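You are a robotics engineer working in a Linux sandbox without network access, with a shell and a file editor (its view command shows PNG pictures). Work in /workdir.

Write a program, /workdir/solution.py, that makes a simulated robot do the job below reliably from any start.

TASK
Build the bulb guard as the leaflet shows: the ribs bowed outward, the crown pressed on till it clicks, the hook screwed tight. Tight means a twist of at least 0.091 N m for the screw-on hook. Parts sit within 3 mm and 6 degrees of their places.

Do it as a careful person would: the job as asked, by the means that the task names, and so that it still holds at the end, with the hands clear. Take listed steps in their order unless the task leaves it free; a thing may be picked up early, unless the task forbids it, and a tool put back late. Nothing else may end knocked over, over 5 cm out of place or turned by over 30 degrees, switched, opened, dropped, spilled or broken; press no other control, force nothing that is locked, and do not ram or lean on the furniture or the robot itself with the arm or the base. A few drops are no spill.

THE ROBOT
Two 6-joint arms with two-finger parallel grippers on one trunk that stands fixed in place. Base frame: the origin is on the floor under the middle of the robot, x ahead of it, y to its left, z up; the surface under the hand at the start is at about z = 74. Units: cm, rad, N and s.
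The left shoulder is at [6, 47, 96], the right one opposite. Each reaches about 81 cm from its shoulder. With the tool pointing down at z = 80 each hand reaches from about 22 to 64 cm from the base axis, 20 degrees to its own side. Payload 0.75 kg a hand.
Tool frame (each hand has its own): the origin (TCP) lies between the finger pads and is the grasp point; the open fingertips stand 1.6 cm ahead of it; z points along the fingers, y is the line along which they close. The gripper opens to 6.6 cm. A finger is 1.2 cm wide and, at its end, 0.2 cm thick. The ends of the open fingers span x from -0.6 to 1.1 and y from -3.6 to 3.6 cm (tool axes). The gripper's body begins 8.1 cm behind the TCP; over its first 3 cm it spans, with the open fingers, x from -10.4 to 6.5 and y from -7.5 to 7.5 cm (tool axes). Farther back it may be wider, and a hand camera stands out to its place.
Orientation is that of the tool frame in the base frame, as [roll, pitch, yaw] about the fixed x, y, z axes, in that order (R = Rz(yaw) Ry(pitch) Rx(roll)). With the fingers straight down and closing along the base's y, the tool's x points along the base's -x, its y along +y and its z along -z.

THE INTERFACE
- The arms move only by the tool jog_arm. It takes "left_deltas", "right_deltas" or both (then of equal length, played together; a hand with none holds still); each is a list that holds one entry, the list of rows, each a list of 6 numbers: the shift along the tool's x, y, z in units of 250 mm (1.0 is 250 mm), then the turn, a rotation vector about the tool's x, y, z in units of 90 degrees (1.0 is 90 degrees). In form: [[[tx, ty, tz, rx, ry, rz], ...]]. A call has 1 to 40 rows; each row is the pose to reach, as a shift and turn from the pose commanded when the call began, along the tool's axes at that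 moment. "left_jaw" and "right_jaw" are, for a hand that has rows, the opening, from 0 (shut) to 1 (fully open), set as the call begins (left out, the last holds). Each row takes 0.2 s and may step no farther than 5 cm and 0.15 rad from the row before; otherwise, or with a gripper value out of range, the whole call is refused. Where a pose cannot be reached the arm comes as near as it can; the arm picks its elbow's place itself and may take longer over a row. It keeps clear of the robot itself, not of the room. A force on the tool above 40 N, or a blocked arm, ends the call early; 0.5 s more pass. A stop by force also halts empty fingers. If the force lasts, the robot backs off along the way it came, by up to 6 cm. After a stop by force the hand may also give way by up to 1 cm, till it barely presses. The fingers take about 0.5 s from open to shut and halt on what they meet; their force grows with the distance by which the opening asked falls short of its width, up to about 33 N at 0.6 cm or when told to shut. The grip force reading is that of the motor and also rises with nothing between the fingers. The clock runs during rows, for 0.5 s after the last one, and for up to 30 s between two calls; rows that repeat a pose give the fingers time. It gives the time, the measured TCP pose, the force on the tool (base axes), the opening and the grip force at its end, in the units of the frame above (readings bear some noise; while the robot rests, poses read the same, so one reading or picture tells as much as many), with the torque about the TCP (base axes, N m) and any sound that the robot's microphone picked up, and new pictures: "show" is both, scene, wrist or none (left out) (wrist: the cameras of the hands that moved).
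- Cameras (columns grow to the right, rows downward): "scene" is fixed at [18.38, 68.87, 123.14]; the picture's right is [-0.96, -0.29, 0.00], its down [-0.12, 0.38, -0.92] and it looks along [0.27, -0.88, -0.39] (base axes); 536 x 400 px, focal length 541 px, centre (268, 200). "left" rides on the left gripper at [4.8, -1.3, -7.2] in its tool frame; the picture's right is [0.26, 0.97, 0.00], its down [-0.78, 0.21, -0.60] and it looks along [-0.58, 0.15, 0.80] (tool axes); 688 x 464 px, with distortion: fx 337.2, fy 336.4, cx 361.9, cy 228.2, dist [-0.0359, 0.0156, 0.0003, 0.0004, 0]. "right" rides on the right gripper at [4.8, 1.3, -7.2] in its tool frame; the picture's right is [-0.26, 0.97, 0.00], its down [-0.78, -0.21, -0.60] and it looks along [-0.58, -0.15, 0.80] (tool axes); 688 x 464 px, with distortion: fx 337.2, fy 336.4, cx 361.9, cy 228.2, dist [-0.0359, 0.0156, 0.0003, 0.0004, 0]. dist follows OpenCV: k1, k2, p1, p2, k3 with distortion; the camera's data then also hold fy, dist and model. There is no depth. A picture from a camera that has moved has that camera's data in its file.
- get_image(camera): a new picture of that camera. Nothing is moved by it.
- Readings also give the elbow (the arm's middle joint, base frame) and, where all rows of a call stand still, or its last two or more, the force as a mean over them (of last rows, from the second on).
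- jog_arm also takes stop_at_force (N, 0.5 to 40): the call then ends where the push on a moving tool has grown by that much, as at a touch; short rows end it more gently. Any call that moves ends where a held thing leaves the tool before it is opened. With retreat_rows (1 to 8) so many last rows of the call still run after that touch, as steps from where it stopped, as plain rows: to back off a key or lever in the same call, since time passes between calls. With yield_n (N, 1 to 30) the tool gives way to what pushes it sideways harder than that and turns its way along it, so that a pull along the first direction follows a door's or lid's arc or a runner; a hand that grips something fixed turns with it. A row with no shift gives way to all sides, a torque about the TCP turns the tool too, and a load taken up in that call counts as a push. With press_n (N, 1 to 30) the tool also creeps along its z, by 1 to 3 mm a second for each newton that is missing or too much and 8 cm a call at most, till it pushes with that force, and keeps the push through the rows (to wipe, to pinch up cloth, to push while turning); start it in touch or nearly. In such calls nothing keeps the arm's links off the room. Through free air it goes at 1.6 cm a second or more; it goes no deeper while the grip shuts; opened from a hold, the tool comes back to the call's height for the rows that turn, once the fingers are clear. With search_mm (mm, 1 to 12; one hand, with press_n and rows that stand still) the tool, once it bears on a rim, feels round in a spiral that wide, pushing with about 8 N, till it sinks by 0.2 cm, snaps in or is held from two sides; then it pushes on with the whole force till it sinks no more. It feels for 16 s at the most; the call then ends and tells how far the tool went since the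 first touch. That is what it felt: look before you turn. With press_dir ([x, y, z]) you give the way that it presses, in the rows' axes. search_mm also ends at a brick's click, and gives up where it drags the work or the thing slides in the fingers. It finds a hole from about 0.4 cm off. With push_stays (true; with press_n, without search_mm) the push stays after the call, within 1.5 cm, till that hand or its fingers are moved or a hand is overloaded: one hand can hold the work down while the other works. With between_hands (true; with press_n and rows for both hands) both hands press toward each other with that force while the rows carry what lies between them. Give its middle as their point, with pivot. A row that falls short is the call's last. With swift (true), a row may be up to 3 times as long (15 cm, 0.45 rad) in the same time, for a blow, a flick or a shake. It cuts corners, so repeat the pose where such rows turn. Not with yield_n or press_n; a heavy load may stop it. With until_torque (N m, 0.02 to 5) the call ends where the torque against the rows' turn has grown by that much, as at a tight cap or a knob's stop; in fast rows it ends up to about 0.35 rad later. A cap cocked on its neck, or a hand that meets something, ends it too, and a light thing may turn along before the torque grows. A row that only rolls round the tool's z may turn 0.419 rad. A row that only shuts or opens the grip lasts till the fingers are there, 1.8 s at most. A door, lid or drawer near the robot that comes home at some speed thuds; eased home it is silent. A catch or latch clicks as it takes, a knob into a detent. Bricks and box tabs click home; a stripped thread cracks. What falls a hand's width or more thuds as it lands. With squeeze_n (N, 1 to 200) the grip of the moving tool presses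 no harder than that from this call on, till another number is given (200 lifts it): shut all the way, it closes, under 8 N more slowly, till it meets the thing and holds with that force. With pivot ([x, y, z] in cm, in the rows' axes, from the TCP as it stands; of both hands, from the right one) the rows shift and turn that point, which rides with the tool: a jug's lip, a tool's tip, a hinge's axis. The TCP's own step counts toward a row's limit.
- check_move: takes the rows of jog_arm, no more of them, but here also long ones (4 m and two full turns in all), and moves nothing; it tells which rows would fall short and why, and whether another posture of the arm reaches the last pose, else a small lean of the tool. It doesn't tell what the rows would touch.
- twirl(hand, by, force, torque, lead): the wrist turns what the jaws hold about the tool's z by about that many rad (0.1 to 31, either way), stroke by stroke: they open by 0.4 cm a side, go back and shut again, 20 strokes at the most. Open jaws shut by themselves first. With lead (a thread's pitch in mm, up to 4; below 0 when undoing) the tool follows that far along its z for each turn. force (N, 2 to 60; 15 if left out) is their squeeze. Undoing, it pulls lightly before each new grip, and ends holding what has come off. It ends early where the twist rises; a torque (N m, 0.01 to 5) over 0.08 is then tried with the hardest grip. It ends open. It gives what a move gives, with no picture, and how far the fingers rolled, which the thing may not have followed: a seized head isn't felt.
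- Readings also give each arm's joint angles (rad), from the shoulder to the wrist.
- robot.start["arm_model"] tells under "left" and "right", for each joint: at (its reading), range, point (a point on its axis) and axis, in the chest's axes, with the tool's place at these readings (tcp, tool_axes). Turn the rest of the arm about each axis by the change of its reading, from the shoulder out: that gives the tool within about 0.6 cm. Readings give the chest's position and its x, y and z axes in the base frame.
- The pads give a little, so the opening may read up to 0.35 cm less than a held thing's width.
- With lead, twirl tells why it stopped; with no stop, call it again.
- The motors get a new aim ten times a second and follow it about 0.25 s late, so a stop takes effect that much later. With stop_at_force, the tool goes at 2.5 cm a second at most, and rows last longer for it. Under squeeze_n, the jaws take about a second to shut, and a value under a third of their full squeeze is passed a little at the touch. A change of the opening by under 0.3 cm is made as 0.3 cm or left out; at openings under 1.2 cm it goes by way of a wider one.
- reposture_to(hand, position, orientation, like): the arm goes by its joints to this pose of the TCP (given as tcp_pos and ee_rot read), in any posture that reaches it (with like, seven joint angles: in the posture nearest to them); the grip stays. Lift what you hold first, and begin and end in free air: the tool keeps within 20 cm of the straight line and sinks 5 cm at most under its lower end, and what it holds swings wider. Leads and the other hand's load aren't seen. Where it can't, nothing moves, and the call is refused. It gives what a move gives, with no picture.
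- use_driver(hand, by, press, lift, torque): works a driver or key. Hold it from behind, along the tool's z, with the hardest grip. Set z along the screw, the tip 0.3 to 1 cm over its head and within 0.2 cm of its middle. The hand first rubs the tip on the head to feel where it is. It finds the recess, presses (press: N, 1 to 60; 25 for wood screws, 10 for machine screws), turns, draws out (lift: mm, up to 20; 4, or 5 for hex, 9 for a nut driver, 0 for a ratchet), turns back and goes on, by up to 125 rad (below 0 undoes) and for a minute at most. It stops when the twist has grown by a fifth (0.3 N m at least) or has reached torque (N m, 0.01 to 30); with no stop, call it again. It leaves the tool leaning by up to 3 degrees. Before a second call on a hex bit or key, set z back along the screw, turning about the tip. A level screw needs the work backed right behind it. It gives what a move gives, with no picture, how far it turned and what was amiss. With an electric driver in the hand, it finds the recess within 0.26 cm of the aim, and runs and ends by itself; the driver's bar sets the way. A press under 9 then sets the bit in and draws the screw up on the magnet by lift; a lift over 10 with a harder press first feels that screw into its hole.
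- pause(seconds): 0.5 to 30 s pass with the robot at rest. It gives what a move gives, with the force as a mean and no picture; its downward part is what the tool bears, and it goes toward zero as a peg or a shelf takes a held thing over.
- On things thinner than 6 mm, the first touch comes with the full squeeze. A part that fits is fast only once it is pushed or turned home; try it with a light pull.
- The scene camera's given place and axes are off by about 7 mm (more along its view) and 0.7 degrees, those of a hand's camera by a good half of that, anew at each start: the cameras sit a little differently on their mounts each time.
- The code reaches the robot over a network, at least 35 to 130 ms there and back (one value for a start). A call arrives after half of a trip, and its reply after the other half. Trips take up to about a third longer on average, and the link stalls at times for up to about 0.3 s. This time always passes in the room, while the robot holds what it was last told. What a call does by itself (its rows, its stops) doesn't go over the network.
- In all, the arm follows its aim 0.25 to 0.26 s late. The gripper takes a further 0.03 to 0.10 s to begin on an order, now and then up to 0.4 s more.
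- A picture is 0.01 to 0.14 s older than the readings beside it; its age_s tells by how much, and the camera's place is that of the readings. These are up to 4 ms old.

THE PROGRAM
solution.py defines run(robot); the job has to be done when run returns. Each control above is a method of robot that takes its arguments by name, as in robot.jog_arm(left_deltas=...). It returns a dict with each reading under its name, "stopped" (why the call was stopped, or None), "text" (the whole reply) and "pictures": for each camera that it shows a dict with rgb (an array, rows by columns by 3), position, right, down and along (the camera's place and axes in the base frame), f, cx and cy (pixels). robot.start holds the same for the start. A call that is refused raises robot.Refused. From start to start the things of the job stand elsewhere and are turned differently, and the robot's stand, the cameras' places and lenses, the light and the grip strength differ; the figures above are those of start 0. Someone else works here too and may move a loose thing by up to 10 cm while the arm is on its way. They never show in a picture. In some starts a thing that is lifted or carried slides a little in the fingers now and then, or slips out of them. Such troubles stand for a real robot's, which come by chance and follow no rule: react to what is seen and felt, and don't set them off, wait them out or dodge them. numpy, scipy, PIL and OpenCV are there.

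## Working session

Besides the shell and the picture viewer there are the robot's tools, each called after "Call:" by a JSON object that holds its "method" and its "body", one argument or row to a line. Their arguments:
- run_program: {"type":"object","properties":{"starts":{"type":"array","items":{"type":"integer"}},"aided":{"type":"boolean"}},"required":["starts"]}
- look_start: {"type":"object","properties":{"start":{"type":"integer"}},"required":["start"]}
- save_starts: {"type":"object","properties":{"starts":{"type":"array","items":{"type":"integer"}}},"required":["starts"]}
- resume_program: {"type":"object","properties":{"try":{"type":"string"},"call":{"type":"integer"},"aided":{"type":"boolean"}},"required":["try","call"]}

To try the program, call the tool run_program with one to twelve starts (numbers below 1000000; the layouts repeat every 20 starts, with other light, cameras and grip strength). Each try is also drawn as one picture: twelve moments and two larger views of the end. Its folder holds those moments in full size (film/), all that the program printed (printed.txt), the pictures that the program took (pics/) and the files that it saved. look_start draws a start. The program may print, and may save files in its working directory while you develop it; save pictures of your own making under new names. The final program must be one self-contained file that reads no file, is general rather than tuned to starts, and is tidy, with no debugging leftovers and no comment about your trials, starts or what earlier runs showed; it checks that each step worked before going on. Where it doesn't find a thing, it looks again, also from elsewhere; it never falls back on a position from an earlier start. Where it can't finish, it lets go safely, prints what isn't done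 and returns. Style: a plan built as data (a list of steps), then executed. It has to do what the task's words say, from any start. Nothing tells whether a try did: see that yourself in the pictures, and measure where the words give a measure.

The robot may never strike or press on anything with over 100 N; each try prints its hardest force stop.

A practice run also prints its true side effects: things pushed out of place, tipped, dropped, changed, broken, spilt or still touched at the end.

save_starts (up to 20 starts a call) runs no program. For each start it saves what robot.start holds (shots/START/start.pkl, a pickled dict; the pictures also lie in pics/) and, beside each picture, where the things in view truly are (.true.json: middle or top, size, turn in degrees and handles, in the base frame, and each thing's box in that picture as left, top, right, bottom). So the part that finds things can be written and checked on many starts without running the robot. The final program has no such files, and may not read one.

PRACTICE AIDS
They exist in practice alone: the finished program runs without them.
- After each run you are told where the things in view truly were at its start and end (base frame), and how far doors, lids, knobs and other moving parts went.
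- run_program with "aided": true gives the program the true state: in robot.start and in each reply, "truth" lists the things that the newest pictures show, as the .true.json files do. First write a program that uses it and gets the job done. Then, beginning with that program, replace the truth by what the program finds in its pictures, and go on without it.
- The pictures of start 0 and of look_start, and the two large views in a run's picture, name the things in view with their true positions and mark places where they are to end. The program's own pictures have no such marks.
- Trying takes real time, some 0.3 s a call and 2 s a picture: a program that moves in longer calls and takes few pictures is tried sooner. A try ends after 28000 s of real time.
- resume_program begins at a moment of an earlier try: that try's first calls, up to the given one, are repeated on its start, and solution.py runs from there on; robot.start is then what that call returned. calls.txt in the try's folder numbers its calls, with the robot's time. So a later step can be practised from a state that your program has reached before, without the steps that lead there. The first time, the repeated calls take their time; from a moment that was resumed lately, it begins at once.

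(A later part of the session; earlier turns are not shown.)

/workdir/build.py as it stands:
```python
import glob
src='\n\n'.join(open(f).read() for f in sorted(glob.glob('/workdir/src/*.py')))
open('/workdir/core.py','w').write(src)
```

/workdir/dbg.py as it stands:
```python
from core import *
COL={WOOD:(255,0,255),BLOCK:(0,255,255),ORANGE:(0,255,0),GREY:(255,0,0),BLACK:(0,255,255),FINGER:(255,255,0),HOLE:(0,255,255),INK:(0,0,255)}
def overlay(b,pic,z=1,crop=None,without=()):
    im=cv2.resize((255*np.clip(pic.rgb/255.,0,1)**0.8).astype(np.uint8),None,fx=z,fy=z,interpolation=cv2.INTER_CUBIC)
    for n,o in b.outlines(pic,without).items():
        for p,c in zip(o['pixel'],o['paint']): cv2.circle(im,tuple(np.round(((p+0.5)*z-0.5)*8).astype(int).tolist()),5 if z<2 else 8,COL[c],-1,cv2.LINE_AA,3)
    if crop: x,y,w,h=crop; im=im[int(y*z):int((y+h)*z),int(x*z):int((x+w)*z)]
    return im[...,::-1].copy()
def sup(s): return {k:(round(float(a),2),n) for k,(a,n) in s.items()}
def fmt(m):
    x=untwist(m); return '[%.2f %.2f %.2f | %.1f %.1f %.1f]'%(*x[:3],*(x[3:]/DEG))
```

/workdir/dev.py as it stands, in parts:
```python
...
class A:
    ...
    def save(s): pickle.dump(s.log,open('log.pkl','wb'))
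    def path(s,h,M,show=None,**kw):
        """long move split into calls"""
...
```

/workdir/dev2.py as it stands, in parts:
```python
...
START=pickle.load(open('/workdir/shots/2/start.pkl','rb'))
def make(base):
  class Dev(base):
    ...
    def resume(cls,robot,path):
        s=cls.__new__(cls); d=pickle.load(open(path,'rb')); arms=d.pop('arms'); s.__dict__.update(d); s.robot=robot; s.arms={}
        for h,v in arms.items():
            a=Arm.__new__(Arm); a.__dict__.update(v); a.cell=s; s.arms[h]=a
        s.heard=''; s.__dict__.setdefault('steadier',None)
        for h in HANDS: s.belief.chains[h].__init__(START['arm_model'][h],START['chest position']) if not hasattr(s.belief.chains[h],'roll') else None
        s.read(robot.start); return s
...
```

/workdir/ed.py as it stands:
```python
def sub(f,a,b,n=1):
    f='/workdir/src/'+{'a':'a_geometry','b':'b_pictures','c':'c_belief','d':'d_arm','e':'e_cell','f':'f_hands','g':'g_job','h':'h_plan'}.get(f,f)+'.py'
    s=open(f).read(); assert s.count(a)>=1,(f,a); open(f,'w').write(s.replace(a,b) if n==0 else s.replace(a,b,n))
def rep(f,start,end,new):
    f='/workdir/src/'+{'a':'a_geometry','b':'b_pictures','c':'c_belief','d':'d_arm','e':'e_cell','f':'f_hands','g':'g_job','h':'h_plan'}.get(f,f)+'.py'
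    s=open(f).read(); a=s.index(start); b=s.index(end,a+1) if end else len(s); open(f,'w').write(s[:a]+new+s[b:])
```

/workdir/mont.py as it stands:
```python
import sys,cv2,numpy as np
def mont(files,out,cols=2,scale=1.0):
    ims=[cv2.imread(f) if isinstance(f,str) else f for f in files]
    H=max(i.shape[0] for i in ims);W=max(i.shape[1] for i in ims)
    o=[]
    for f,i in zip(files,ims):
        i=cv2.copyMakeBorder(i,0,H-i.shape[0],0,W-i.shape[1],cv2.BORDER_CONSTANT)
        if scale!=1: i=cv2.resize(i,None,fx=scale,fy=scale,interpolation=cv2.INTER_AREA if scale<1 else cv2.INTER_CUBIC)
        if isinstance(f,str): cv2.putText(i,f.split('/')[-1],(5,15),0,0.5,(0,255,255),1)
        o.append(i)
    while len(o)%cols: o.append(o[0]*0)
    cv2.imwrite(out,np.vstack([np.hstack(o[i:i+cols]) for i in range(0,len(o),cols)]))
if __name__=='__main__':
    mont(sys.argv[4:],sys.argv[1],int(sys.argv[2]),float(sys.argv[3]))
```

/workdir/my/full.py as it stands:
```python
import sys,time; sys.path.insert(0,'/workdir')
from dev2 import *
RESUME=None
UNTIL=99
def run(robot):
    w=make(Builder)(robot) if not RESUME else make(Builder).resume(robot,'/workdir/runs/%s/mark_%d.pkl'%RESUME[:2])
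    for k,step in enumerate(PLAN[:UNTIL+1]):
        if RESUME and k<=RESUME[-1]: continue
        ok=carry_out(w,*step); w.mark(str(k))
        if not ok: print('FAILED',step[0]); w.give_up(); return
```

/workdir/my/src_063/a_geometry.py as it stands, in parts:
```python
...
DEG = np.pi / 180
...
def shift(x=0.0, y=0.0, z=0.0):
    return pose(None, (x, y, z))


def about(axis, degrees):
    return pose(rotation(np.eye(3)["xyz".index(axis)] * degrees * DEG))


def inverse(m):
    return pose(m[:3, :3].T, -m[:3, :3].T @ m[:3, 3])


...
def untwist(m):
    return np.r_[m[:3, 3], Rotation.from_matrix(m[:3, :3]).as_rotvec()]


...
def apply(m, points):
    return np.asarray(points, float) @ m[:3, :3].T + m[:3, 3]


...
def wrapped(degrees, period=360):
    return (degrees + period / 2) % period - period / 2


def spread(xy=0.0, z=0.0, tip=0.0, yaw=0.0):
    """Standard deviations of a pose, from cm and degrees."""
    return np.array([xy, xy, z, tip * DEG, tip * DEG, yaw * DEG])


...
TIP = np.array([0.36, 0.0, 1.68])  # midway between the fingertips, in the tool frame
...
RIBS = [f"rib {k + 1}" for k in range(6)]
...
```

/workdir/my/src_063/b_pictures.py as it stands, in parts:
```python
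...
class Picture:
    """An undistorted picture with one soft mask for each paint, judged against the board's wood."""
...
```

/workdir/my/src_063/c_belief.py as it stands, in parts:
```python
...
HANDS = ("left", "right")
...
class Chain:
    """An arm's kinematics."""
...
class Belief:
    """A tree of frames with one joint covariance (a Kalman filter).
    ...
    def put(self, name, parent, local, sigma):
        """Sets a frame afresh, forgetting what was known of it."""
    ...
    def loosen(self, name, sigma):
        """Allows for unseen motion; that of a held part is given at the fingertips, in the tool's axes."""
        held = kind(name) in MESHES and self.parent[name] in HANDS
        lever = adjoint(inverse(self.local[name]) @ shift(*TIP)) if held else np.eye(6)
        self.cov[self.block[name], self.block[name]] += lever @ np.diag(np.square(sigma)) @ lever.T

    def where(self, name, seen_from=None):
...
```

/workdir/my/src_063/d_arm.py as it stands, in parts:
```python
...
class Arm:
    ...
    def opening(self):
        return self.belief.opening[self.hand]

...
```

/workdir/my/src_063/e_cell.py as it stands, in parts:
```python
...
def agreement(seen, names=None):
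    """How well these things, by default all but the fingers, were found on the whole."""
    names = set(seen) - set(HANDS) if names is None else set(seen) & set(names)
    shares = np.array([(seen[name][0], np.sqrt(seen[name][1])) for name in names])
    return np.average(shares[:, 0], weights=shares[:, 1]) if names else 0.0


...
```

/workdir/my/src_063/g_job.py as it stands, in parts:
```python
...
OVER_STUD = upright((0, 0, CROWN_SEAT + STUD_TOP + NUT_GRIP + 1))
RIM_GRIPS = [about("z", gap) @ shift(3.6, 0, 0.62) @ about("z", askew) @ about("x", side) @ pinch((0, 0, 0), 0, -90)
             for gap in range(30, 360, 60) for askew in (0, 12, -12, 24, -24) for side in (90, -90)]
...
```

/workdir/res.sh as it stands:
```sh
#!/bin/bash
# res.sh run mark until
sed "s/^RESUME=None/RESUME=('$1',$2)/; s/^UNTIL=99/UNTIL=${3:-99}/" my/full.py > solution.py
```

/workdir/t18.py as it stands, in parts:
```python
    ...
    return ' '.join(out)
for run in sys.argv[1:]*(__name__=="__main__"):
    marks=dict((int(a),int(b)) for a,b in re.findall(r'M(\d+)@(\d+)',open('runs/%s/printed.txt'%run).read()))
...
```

View /workdir/my/m.jpg

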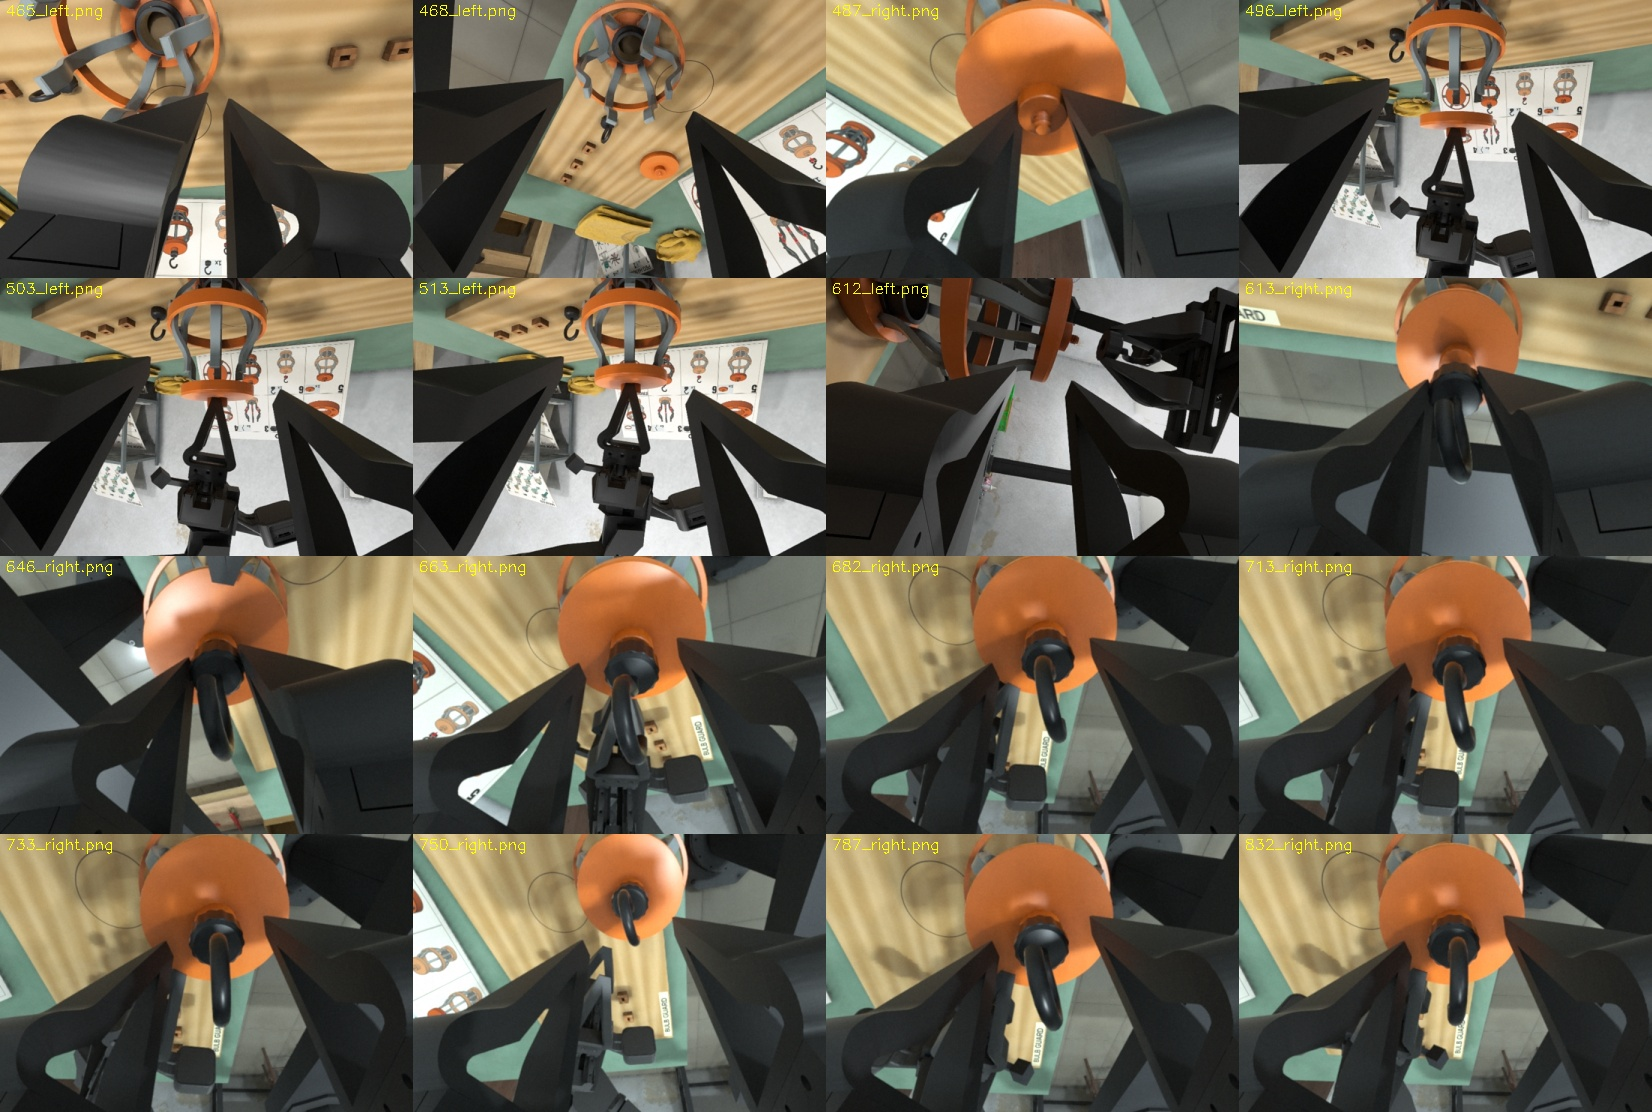

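```bash
cd /workdir && cat > my/offfit.py <<'E'
import sys,json; sys.path.insert(0,'/workdir')
from dev2 import *
from PIL import Image
def load(path):
    d=json.load(open(path.replace('.png','.json'))); d['rgb']=np.array(Image.open(path).convert('RGB')); return d
def fit(paths,at,yaw,crown=True):
    b=Belief({h:Chain(START['arm_model'][h],START['chest position']) for h in HANDS})
    b.angles={h:np.array([0,0,1.5,0,1,0.]) for h in HANDS}; b.opening={h:6.6 for h in HANDS}
    b.put('collar',None,shift(*at,76.1)@about('z',yaw),spread(0.01,0.01,1,4))
    b.put('bush','collar',shift(z=0.4),spread(0.03))
    for k,n in enumerate(RIBS): b.put(n,'collar',about('z',60*k)@shift(3,0,.25),spread(.03,.03,2,1))
    b.put('hoop','collar',shift(z=7.02),spread(.1,.1,1))
    if crown: b.put('crown','collar',shift(z=13.05),spread(.05,.05,.3))
    pics=[]
    for k,p in enumerate(paths):
        pic=Picture(load(p),'c%d camera'%k); b.put(pic.camera,None,pic.read,spread(1.5,1.5,3,3)); pics.append(pic)
        hand='left' if 'left' in p else 'right'
    for pic in pics:
        s=b.fit([pic],without=RIBS+['bush'],rough=[(['collar','hoop','crown'],70)])
        b.loosen(pic.camera,spread(.5,.5,1,1))
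        s=b.fit([pic],rough=[(['collar','hoop','crown'],10)])
    for n in RIBS: b.loosen(n,spread(tip=2))
    s=b.fit(pics)
    leans=[untwist(inverse(about('z',60*k)@shift(3,0,.25))@b.local[n])[4]/DEG for k,n in enumerate(RIBS)]
    print([p.split('/')[-1] for p in paths],'leans',np.array(leans),'shares',np.array([s.get(n,(0,0))[0] for n in RIBS]),round(agreement(s),2))
    for p,pic in zip(paths,pics): cv2.imwrite('my/off_%s.jpg'%p.split('/')[-1][:-4],overlay(b,pic,2))
if __name__=='__main__':
    P='runs/063_start221/pics/'
    fit([P+'468_left.png'],(39.1,-2.6),-106,False)
    for n in ('496_left','503_left'): fit([P+n+'.png'],(39.1,-2.6),-106,False)
    for n in ('519_left','612_left','616_left','642_left','654_left','685_left','700_left','742_left','767_left','835_left','857_left','867_left'): fit([P+n+'.png'],(39.1,-2.6),-106)
E
python3 my/offfit.py; python3 - <<'E'
from PIL import Image
P='/workdir/runs/063_start221/pics/'
a=Image.open(P+'468_left.png').crop((240,0,480,240)).resize((840,840),Image.LANCZOS)
b=Image.open(P+'858_right.png').crop((230,0,470,240)).resize((840,840),Image.LANCZOS)
m=Image.new('RGB',(1680,840)); m.paste(a,(0,0)); m.paste(b,(840,0)); m.save('/workdir/my/m.jpg',quality=90)
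E
```

```text
['468_left.png'] leans [ 2.48 -1.32 -2.28  3.55  0.99 -0.17] shares [0.53 0.36 0.44 0.22 0.35 0.37] 0.41
['496_left.png'] leans [ 0.23  0.57  0.23 -0.01  1.62  0.1 ] shares [0.45 0.43 0.79 0.5  0.29 0.62] 0.62
['503_left.png'] leans [-0.78  0.07 -1.76 -0.48 -0.99 -0.88] shares [0.57 0.54 0.47 0.57 0.41 0.51] 0.61
['519_left.png'] leans [-0.58  0.04 -1.03  0.36 -0.7   1.27] shares [0.93 0.   1.   0.83 0.91 0.93] 0.89
['612_left.png'] leans [-0.49  0.    1.    0.27 -6.4   0.16] shares [0.55 0.   0.9  0.23 0.41 0.5 ] 0.61
['616_left.png'] leans [ 0.39  0.    1.02 -2.28 -2.1   0.63] shares [0.44 0.   0.34 0.24 0.38 0.35] 0.34
['642_left.png'] leans [-0.81  0.96 -0.95  0.75 -0.94 -1.32] shares [0.24 0.12 0.63 0.23 0.19 0.38] 0.28
['654_left.png'] leans [-1.31  0.    0.89 -1.13  2.3  -1.46] shares [0.19 0.   0.61 0.35 0.35 0.4 ] 0.34
['685_left.png'] leans [-0.22  0.32 -1.11  0.17 -0.23 -0.12] shares [0.22 0.6  0.18 0.21 0.17 0.15] 0.26
['700_left.png'] leans [-0.04  0.12 -1.42  0.21 -0.76 -0.48] shares [0.   0.71 0.44 0.05 0.14 0.21] 0.24
['742_left.png'] leans [ 1.53 -0.09  1.51 -0.47 -0.07  0.26] shares [0.6  0.   0.36 0.34 0.05 0.33] 0.38
['767_left.png'] leans [-0.21  3.38  2.91 -0.11  0.63 -0.54] shares [0.   0.43 0.39 0.25 0.36 0.65] 0.58
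['835_left.png'] leans [ 0.09  0.22  1.46 -0.32  1.18  2.52] shares [0.21 0.02 0.15 0.53 0.26 0.68] 0.48
['857_left.png'] leans [-0.81  1.06 -1.47 -0.18  0.45  0.11] shares [0.96 0.69 0.24 0.97 0.56 0.93] 0.73
['867_left.png'] leans [-1.58  0.14  0.08 -0.37  0.29  0.37] shares [0.97 1.   0.9  0.91 1.   0.94] 0.94
```

View /workdir/my/m.jpg

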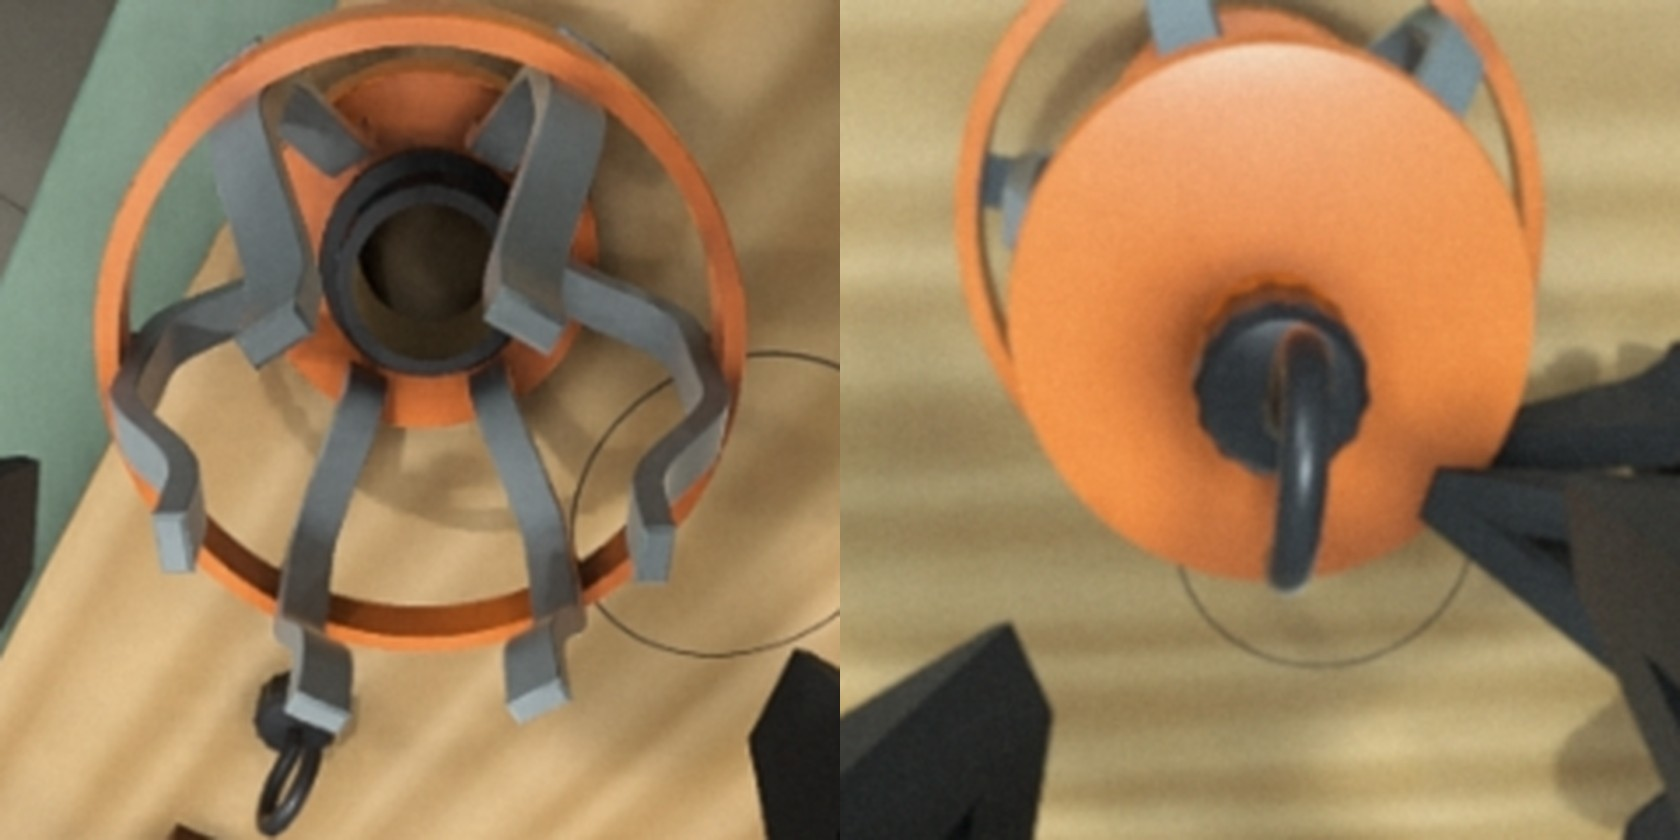

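```bash
cd /workdir && P=runs/063_start221/pics; python3 mont.py my/m.jpg 3 0.8 $P/620_left.png $P/632_left.png $P/645_left.png $P/654_left.png $P/685_left.png $P/700_left.png $P/742_left.png $P/767_left.png $P/835_left.png
```

```text
(no output)
```

View /workdir/my/m.jpg

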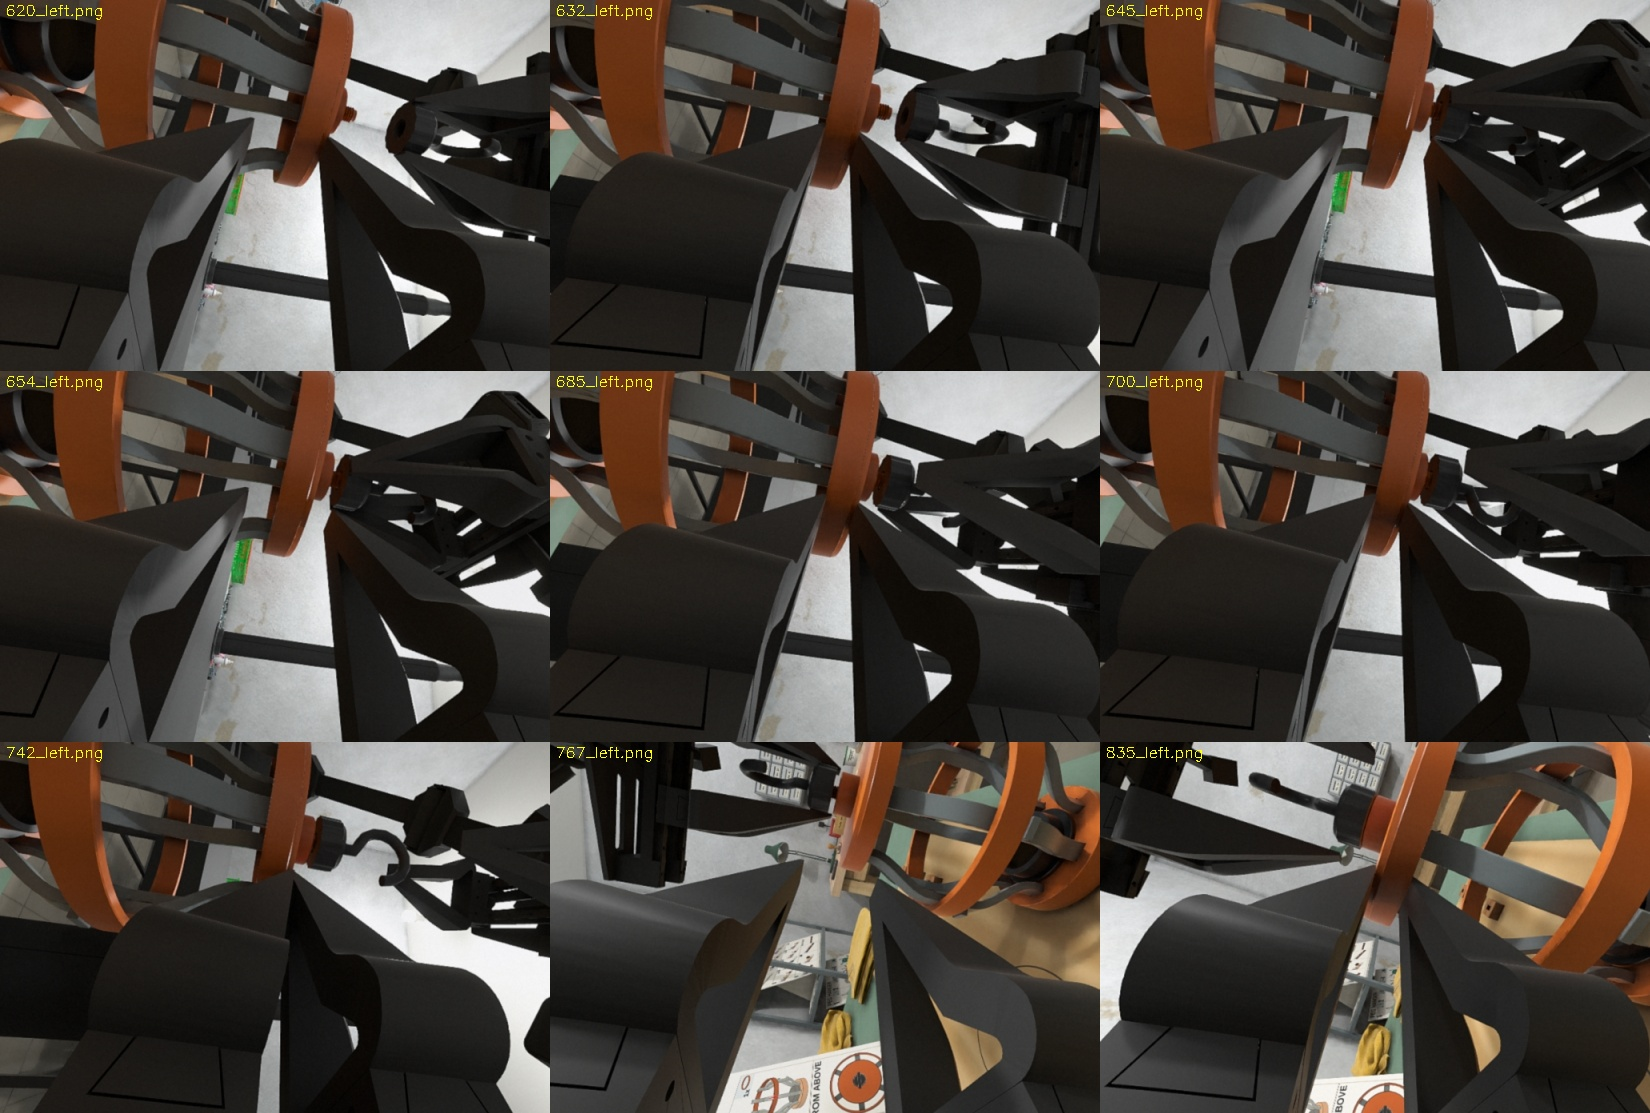

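```bash
cd /workdir && cat > my/pinchstat.py <<'E'
import sys; sys.path.insert(0,'/workdir')
from dev2 import *
import glob
for d in sys.argv[1:]:
    out=[]
    for f in sorted(glob.glob(d+'/l*.pkl'))[-45:]:
        pre,raw,rest,post=pickle.load(open(f,'rb'))
        if 'crown' not in post.local or post.parent['crown']!='collar': continue
        for h in HANDS:
            if 0.8<post.opening[h]<1.5:
                t=post.where(h,'crown'); p=apply(t,TIP)
                az=np.degrees(np.arctan2(p[1],p[0]))
                gap=wrapped(np.degrees(np.arctan2(*apply(post.where(h,'collar'),TIP)[1::-1]))-30,60)
                out.append('%.2f/%d%s'%(np.hypot(*p[:2]),gap,'*' if len(raw)>1 else ''))
    print(d[-3:],' '.join(out))
E
python3 my/pinchstat.py runs/060_start20* runs/062_start21*
```

```text
200 3.64/0* 3.65/0* 3.66/0* 3.68/-1 3.70/-1 3.68/-1 3.66/0 3.70/-1 3.67/-1 3.70/-1 3.72/-1 3.74/0 3.75/0 3.73/0 3.85/0* 3.87/0* 3.89/0* 3.88/0*
201 3.56/0* 3.57/0* 3.58/0* 3.65/-2 3.68/-2 3.70/-2 3.70/-2 3.71/-2 3.74/-3 3.71/-3 3.71/-3 3.71/-3 3.71/-3 3.76/-3 3.81/-1* 3.84/-1* 3.84/-1* 3.84/-1* 3.83/-1* 3.83/-1*
202 3.57/4* 3.59/5* 3.64/4* 3.69/0 3.71/0 3.73/0 3.71/2* 3.73/0 3.73/0 3.70/2* 3.72/0 3.74/0 3.80/0 3.82/0 3.83/5* 3.86/2 3.86/2 3.86/6* 3.87/6*
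203 3.63/0* 3.66/-1* 3.67/-1* 3.68/0 3.75/0 3.77/1 3.67/1* 3.68/1 3.71/1 3.66/1 3.70/1* 3.69/1 3.71/1 3.72/1 3.78/1* 3.76/2 3.76/1 3.78/1* 3.78/1*
204 3.64/-1* 3.65/-1* 3.65/-1* 3.70/1 3.69/2* 3.75/2 3.76/2 3.79/2 3.85/1 3.79/2* 3.80/2 3.81/3 3.85/2 3.87/2 3.94/2 3.99/2 3.99/2* 4.01/2*
205 3.67/1* 3.68/2* 3.72/1* 3.73/-1 3.70/0* 3.76/-1 3.79/-1 3.74/0* 3.73/0 3.74/0 3.79/0 3.77/0* 3.76/0 3.79/0 3.80/0 3.82/0 3.83/-1 3.92/0* 3.93/0* 3.92/0* 3.93/0*
206 3.63/-2* 3.66/-2* 3.67/-2* 3.70/0 3.75/-1 3.73/-1 3.74/0 3.69/-3* 3.61/0 3.60/0 3.67/-1 3.67/0 3.72/0 3.75/0 3.70/0 3.88/-3* 3.87/-3*
207 3.61/0* 3.70/0* 3.72/0* 3.69/0 3.78/0 3.63/1* 3.69/1 3.66/1* 3.67/1 3.70/1 3.70/1* 3.71/1 3.71/1 3.68/1 3.68/1* 3.67/1 3.70/1 3.70/2 3.64/0* 3.64/0* 3.65/0*
208 3.64/3* 3.68/4* 3.71/4* 3.66/0 3.63/1* 3.71/0 3.64/1* 3.70/-2 3.67/1* 3.62/-1 3.66/0 3.70/-1 3.77/3* 3.73/1 3.74/0 3.77/0 3.81/4* 3.78/1 3.77/1 4.04/0* 3.87/-4*
209 3.59/1* 3.56/0* 3.58/0* 3.76/0 3.80/0 3.83/0 3.84/0* 3.89/0 3.87/0* 3.88/0 3.91/0 3.96/0* 3.94/0 3.93/0 4.00/0 3.68/-2 3.76/-2* 3.76/-2* 3.77/-2* 3.76/-2* 3.77/-2*
210 3.65/1* 3.65/1* 3.68/1* 3.75/0 3.78/0 3.83/0 3.83/0 3.87/0 3.87/0 3.93/0 3.95/0 4.00/0 4.02/0 4.06/0 4.30/2* 4.32/2* 4.33/2*
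211 3.64/0* 3.65/0* 3.70/0* 3.64/-2 3.69/-2 3.69/-2* 3.64/-2 3.68/-2 3.77/-1* 3.74/-2 3.74/-2 3.78/-2 3.86/0* 3.83/-1 3.80/-1 3.83/-1 3.83/-1 3.85/1* 3.91/1* 3.91/1* 3.91/1*
212 3.73/2* 3.77/1* 3.79/2* 3.67/0 3.74/0 3.74/0 3.79/1* 3.73/0 3.76/0 3.84/1* 3.77/0 3.80/0 3.89/1* 3.84/0 3.84/0 3.91/0 3.96/1* 3.85/1 3.76/-7* 3.93/-7*
213 3.65/0* 3.66/0* 3.67/0* 3.60/0 3.64/0 3.63/1 3.65/1 3.68/0 3.70/1 3.73/1 3.75/1 3.76/0 3.78/1 3.80/0 3.89/1* 3.91/1* 3.92/1* 3.92/1*
214 3.52/0* 3.55/0* 3.56/0* 3.65/0 3.70/0 3.61/0* 3.68/0 3.62/0* 3.67/0 3.61/0* 3.63/1 3.61/0* 3.66/1 3.68/0 3.67/0 3.70/0 3.68/0 3.72/-1 3.45/-8* 3.45/-8*
215 3.56/0* 3.58/0* 3.59/0* 3.67/0 3.62/1 3.67/1 3.66/0 3.71/0 3.72/0 3.72/0 3.70/0 3.75/0 3.77/0 3.77/0 3.99/0* 4.01/0* 4.01/0* 4.02/0*
216 3.60/1* 3.61/2* 3.63/2* 3.80/0 3.82/-1 3.80/-1 3.83/0 3.84/0 3.85/0 3.87/0 3.87/0 3.90/0 3.91/-1 3.94/-1 3.83/17 3.98/2* 4.08/-1* 4.08/0*
217 3.50/1* 3.51/1* 3.56/0* 3.64/0 3.63/1 3.64/1 3.62/1 3.64/1 3.57/5* 3.61/4 3.65/3 3.63/5* 3.68/4 3.69/4 3.72/3 3.71/5* 3.76/3 3.78/-10* 3.78/-10*
218 3.59/0* 3.60/0* 3.62/0* 3.68/0 3.68/0 3.74/1 3.74/0* 3.71/1 3.73/1 3.75/1 3.78/1 3.84/1* 3.78/0 3.78/0 3.80/1 3.88/0 4.07/1* 4.08/1* 4.08/1* 4.09/1* 4.09/1* 4.09/1*
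219 3.70/-1* 3.71/-1* 3.73/0* 3.73/0* 3.76/0* 3.63/0 3.63/0 3.65/0 3.66/1 3.69/1 3.74/1 3.74/1 3.76/1 3.82/1 3.83/1 3.86/0 3.90/0 3.91/0* 3.92/0*
```

```bash
cd /workdir && cat > my/e65.py <<'E'
from ed import *
sub('g','shift(3.6, 0, 0.62)','shift(3.1, 0, 0.62)')
E
PYTHONPATH=/workdir python3 my/e65.py && python3 build.py && ./res.sh 062_start210 11
```

```text
(no output)
```

Call:
{"method": "resume_program", "body": {
  "try": "062_start210",
  "call": 610
}}

```text
start 210: the program ran to its end; ended at 1418 s after 300 calls; force stops 0; side effects: none; picture: runs/064_start210/film.png
truly, at the start (base frame, cm): guard collar middle [49.7, 1.3, 76.9], turned -90.0 degrees; holder bush middle [42.2, 14.4, 77.3], turned -90.0 degrees; curved guard rib middle [45.4, 21.8, 82.9], turned 0.0 degrees; curved guard rib middle [45.4, 28.0, 82.9], turned 0.0 degrees; curved guard rib middle [45.4, 34.2, 82.9], turned 0.0 degrees; curved guard rib middle [44.3, -19.2, 82.9], turned 0.0 degrees; curved guard rib middle [44.3, -25.4, 82.9], turned 0.0 degrees; curved guard rib middle [44.3, -31.6, 82.9], turned 0.0 degrees; guard hoop middle [57.2, 20.3, 76.8], turned -90.0 degrees; guard crown middle [58.1, -15.7, 77.7], turned -90.0 degrees; screw-on hook middle [42.6, -11.2, 78.9], turned -90.0 degrees; bulb guard jig board middle [49.7, 1.3, 75.6], turned -90.0 degrees
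truly, at the end (base frame, cm): guard collar middle [39.3, -0.9, 76.9], turned -99.0 degrees; holder bush middle [39.4, -1.0, 77.7], turned 79.0 degrees; curved guard rib middle [43.4, 0.6, 83.2], turned 20.0 degrees; curved guard rib middle [39.9, 3.4, 83.2], turned 83.0 degrees; curved guard rib middle [35.9, 1.7, 83.2], turned 143.0 degrees; curved guard rib middle [42.7, -3.7, 83.2], turned -42.0 degrees; curved guard rib middle [38.6, -5.3, 83.2], turned -99.0 degrees; curved guard rib middle [35.3, -2.5, 83.2], turned -158.0 degrees; guard hoop middle [39.3, -1.0, 83.8], turned -152.0 degrees; guard crown middle [39.3, -0.9, 90.8], turned -70.0 degrees; screw-on hook middle [39.3, -1.0, 94.3], turned -164.0 degrees
found hook board [  1.13 -14.24   0.  ] 0.0 view 0
pull 0 0.78 3.03 3.04
M12@749    call 882 jog_arm stopped in row 18 (right hand): the torque grew by the amount asked; c=m {}
twists [0.15 0.19 0.29 0.28]
strokes 10 2.34
M13@889 M14@904 M15@910
```

```bash
cd /workdir; python3 my/pinchstat.py runs/064_start210; grep -E "^level|^sink|^rolled|^pull|^twists" runs/064_start210/debug.txt | cut -c1-170; echo; grep -E "^level" runs/062_start210/debug.txt | cut -c1-170; ls runs/064_start210 | grep _l.jpg | tr '\n' ' '
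```

```text
210 3.19/1* 3.14/0* 3.14/0* 3.01/0 3.03/0 3.05/0 3.03/0 3.02/0 3.05/0 3.12/1* 2.93/0 3.06/1* 3.06/1* 3.06/1* 2.88/0 2.92/0 2.92/0 2.91/0 3.02/0* 3.02/0*
sink hook right 0 aim [-0.08 -0.05] landed [ 0.08  0.1  -0.13] seen [ 0.03 -0.   -0.14] tilt [-0.02 -0.29  0.52] mouth 0 call 736
rolled [ 0.02  0.04 -0.31] 2.87 
pull 0 0.78 3.03 3.04
level [ 0.    0.    0.04 -0.31  0.19  0.  ] [-0.06  0.02] call 757
twists [0.01 0.04] -0.27
level [ 0.    0.    0.03 -0.84  0.62  0.  ] [-0.06  0.02] call 767
twists [0.03 0.02] -0.76
level [ 0.    0.    0.04 -0.84  1.1   0.01] [-0.06  0.02] call 778
twists [0.02 0.03] -0.77
level [ 0.    0.    0.04 -0.99  1.3   0.01] [-0.06  0.02] call 789
twists [0.01 0.01] -0.77
level [ 0.    0.    0.05 -1.23  1.57  0.02] [-0.06  0.02] call 798
twists [0.01 0.03] -0.76
level [ 0.    0.    0.07 -1.07  1.75  0.02] [-0.06  0.02] call 809
level [ 0.    0.    0.05 -0.35  1.74  0.01] [-0.05  0.02] call 813
twists [0.02 0.02] -0.77
level [ 0.    0.    0.09 -0.79  2.82  0.02] [-0.05  0.02] call 823
level [ 0.    0.    0.06 -1.67  1.48  0.02] [-0.05  0.02] call 827
level [ 0.    0.    0.05 -1.11  1.83  0.02] [-0.05  0.02] call 831
level [ 0.    0.   -0.   -0.61  1.07  0.01] [-0.05  0.02] call 835
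twists [0.06 0.06] -0.77
level [ 0.    0.   -0.01 -1.09  0.86  0.01] [-0.05  0.02] call 846
twists [0.01 0.03] -0.77
level [ 0.    0.    0.01 -0.96  1.    0.01] [-0.05  0.02] call 855
twists [0.05 0.05] -0.78
level [ 0.    0.    0.01 -1.    1.23  0.01] [-0.05  0.02] call 865
twists [0.04 0.04] -0.77
level [ 0.    0.    0.02 -1.02  1.33  0.01] [-0.05  0.02] call 876
twists [-0.  0.] -0.78
twists [0.15 0.19 0.29 0.28]
level [ 0.    0.    0.17 -0.97  3.67  0.03] [-0.05  0.02] call 894
level [ 0.    0.   -0.05 -0.33 -0.33 -0.  ] [-0.05  0.02] call 898

level [ 0.    0.    0.14  0.96 -1.07  0.01] [-0.05  0.02] call 758
level [ 0.    0.    0.06  0.33 -0.47  0.  ] [-0.05  0.02] call 770
level [ 0.    0.    0.02 -0.07  0.01  0.  ] [-0.05  0.02] call 781
level [ 0.    0.   -0.    0.27 -0.21  0.  ] [-0.05  0.02] call 790
level [ 0.    0.   -0.01 -0.16  0.23  0.  ] [-0.05  0.02] call 799
level [ 0.    0.   -0.03  0.05  0.15 -0.  ] [-0.05  0.02] call 810
level [ 0.    0.   -0.03 -0.56  0.45  0.  ] [-0.05  0.02] call 821
level [ 0.    0.   -0.04 -0.51  0.52  0.  ] [-0.05  0.02] call 832
level [ 0.    0.   -0.05 -0.66  0.38  0.  ] [-0.05  0.02] call 843
level [ 0.    0.   -0.06 -0.55  0.04  0.  ] [-0.05  0.02] call 854
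level [ 0.    0.   -0.07 -0.42 -0.04 -0.  ] [-0.05  0.02] call 864
level [ 0.    0.    0.02 -1.86  0.26  0.  ] [-0.05  0.02] call 884
level [ 0.    0.   -0.05 -0.5   0.49  0.  ] [-0.05  0.02] call 888
level [ 0.    0.   -0.04 -0.46  0.36  0.  ] [-0.05  0.02] call 892
o0709_l.jpg o0713_l.jpg o0717_l.jpg o0728_l.jpg o0736_l.jpg o0740_l.jpg o0743_l.jpg o0752_l.jpg o0813_l.jpg o0827_l.jpg o0831_l.jpg o0835_l.jpg o0894_l.jpg o0898_l.jpg o0908_l.jpg 
```

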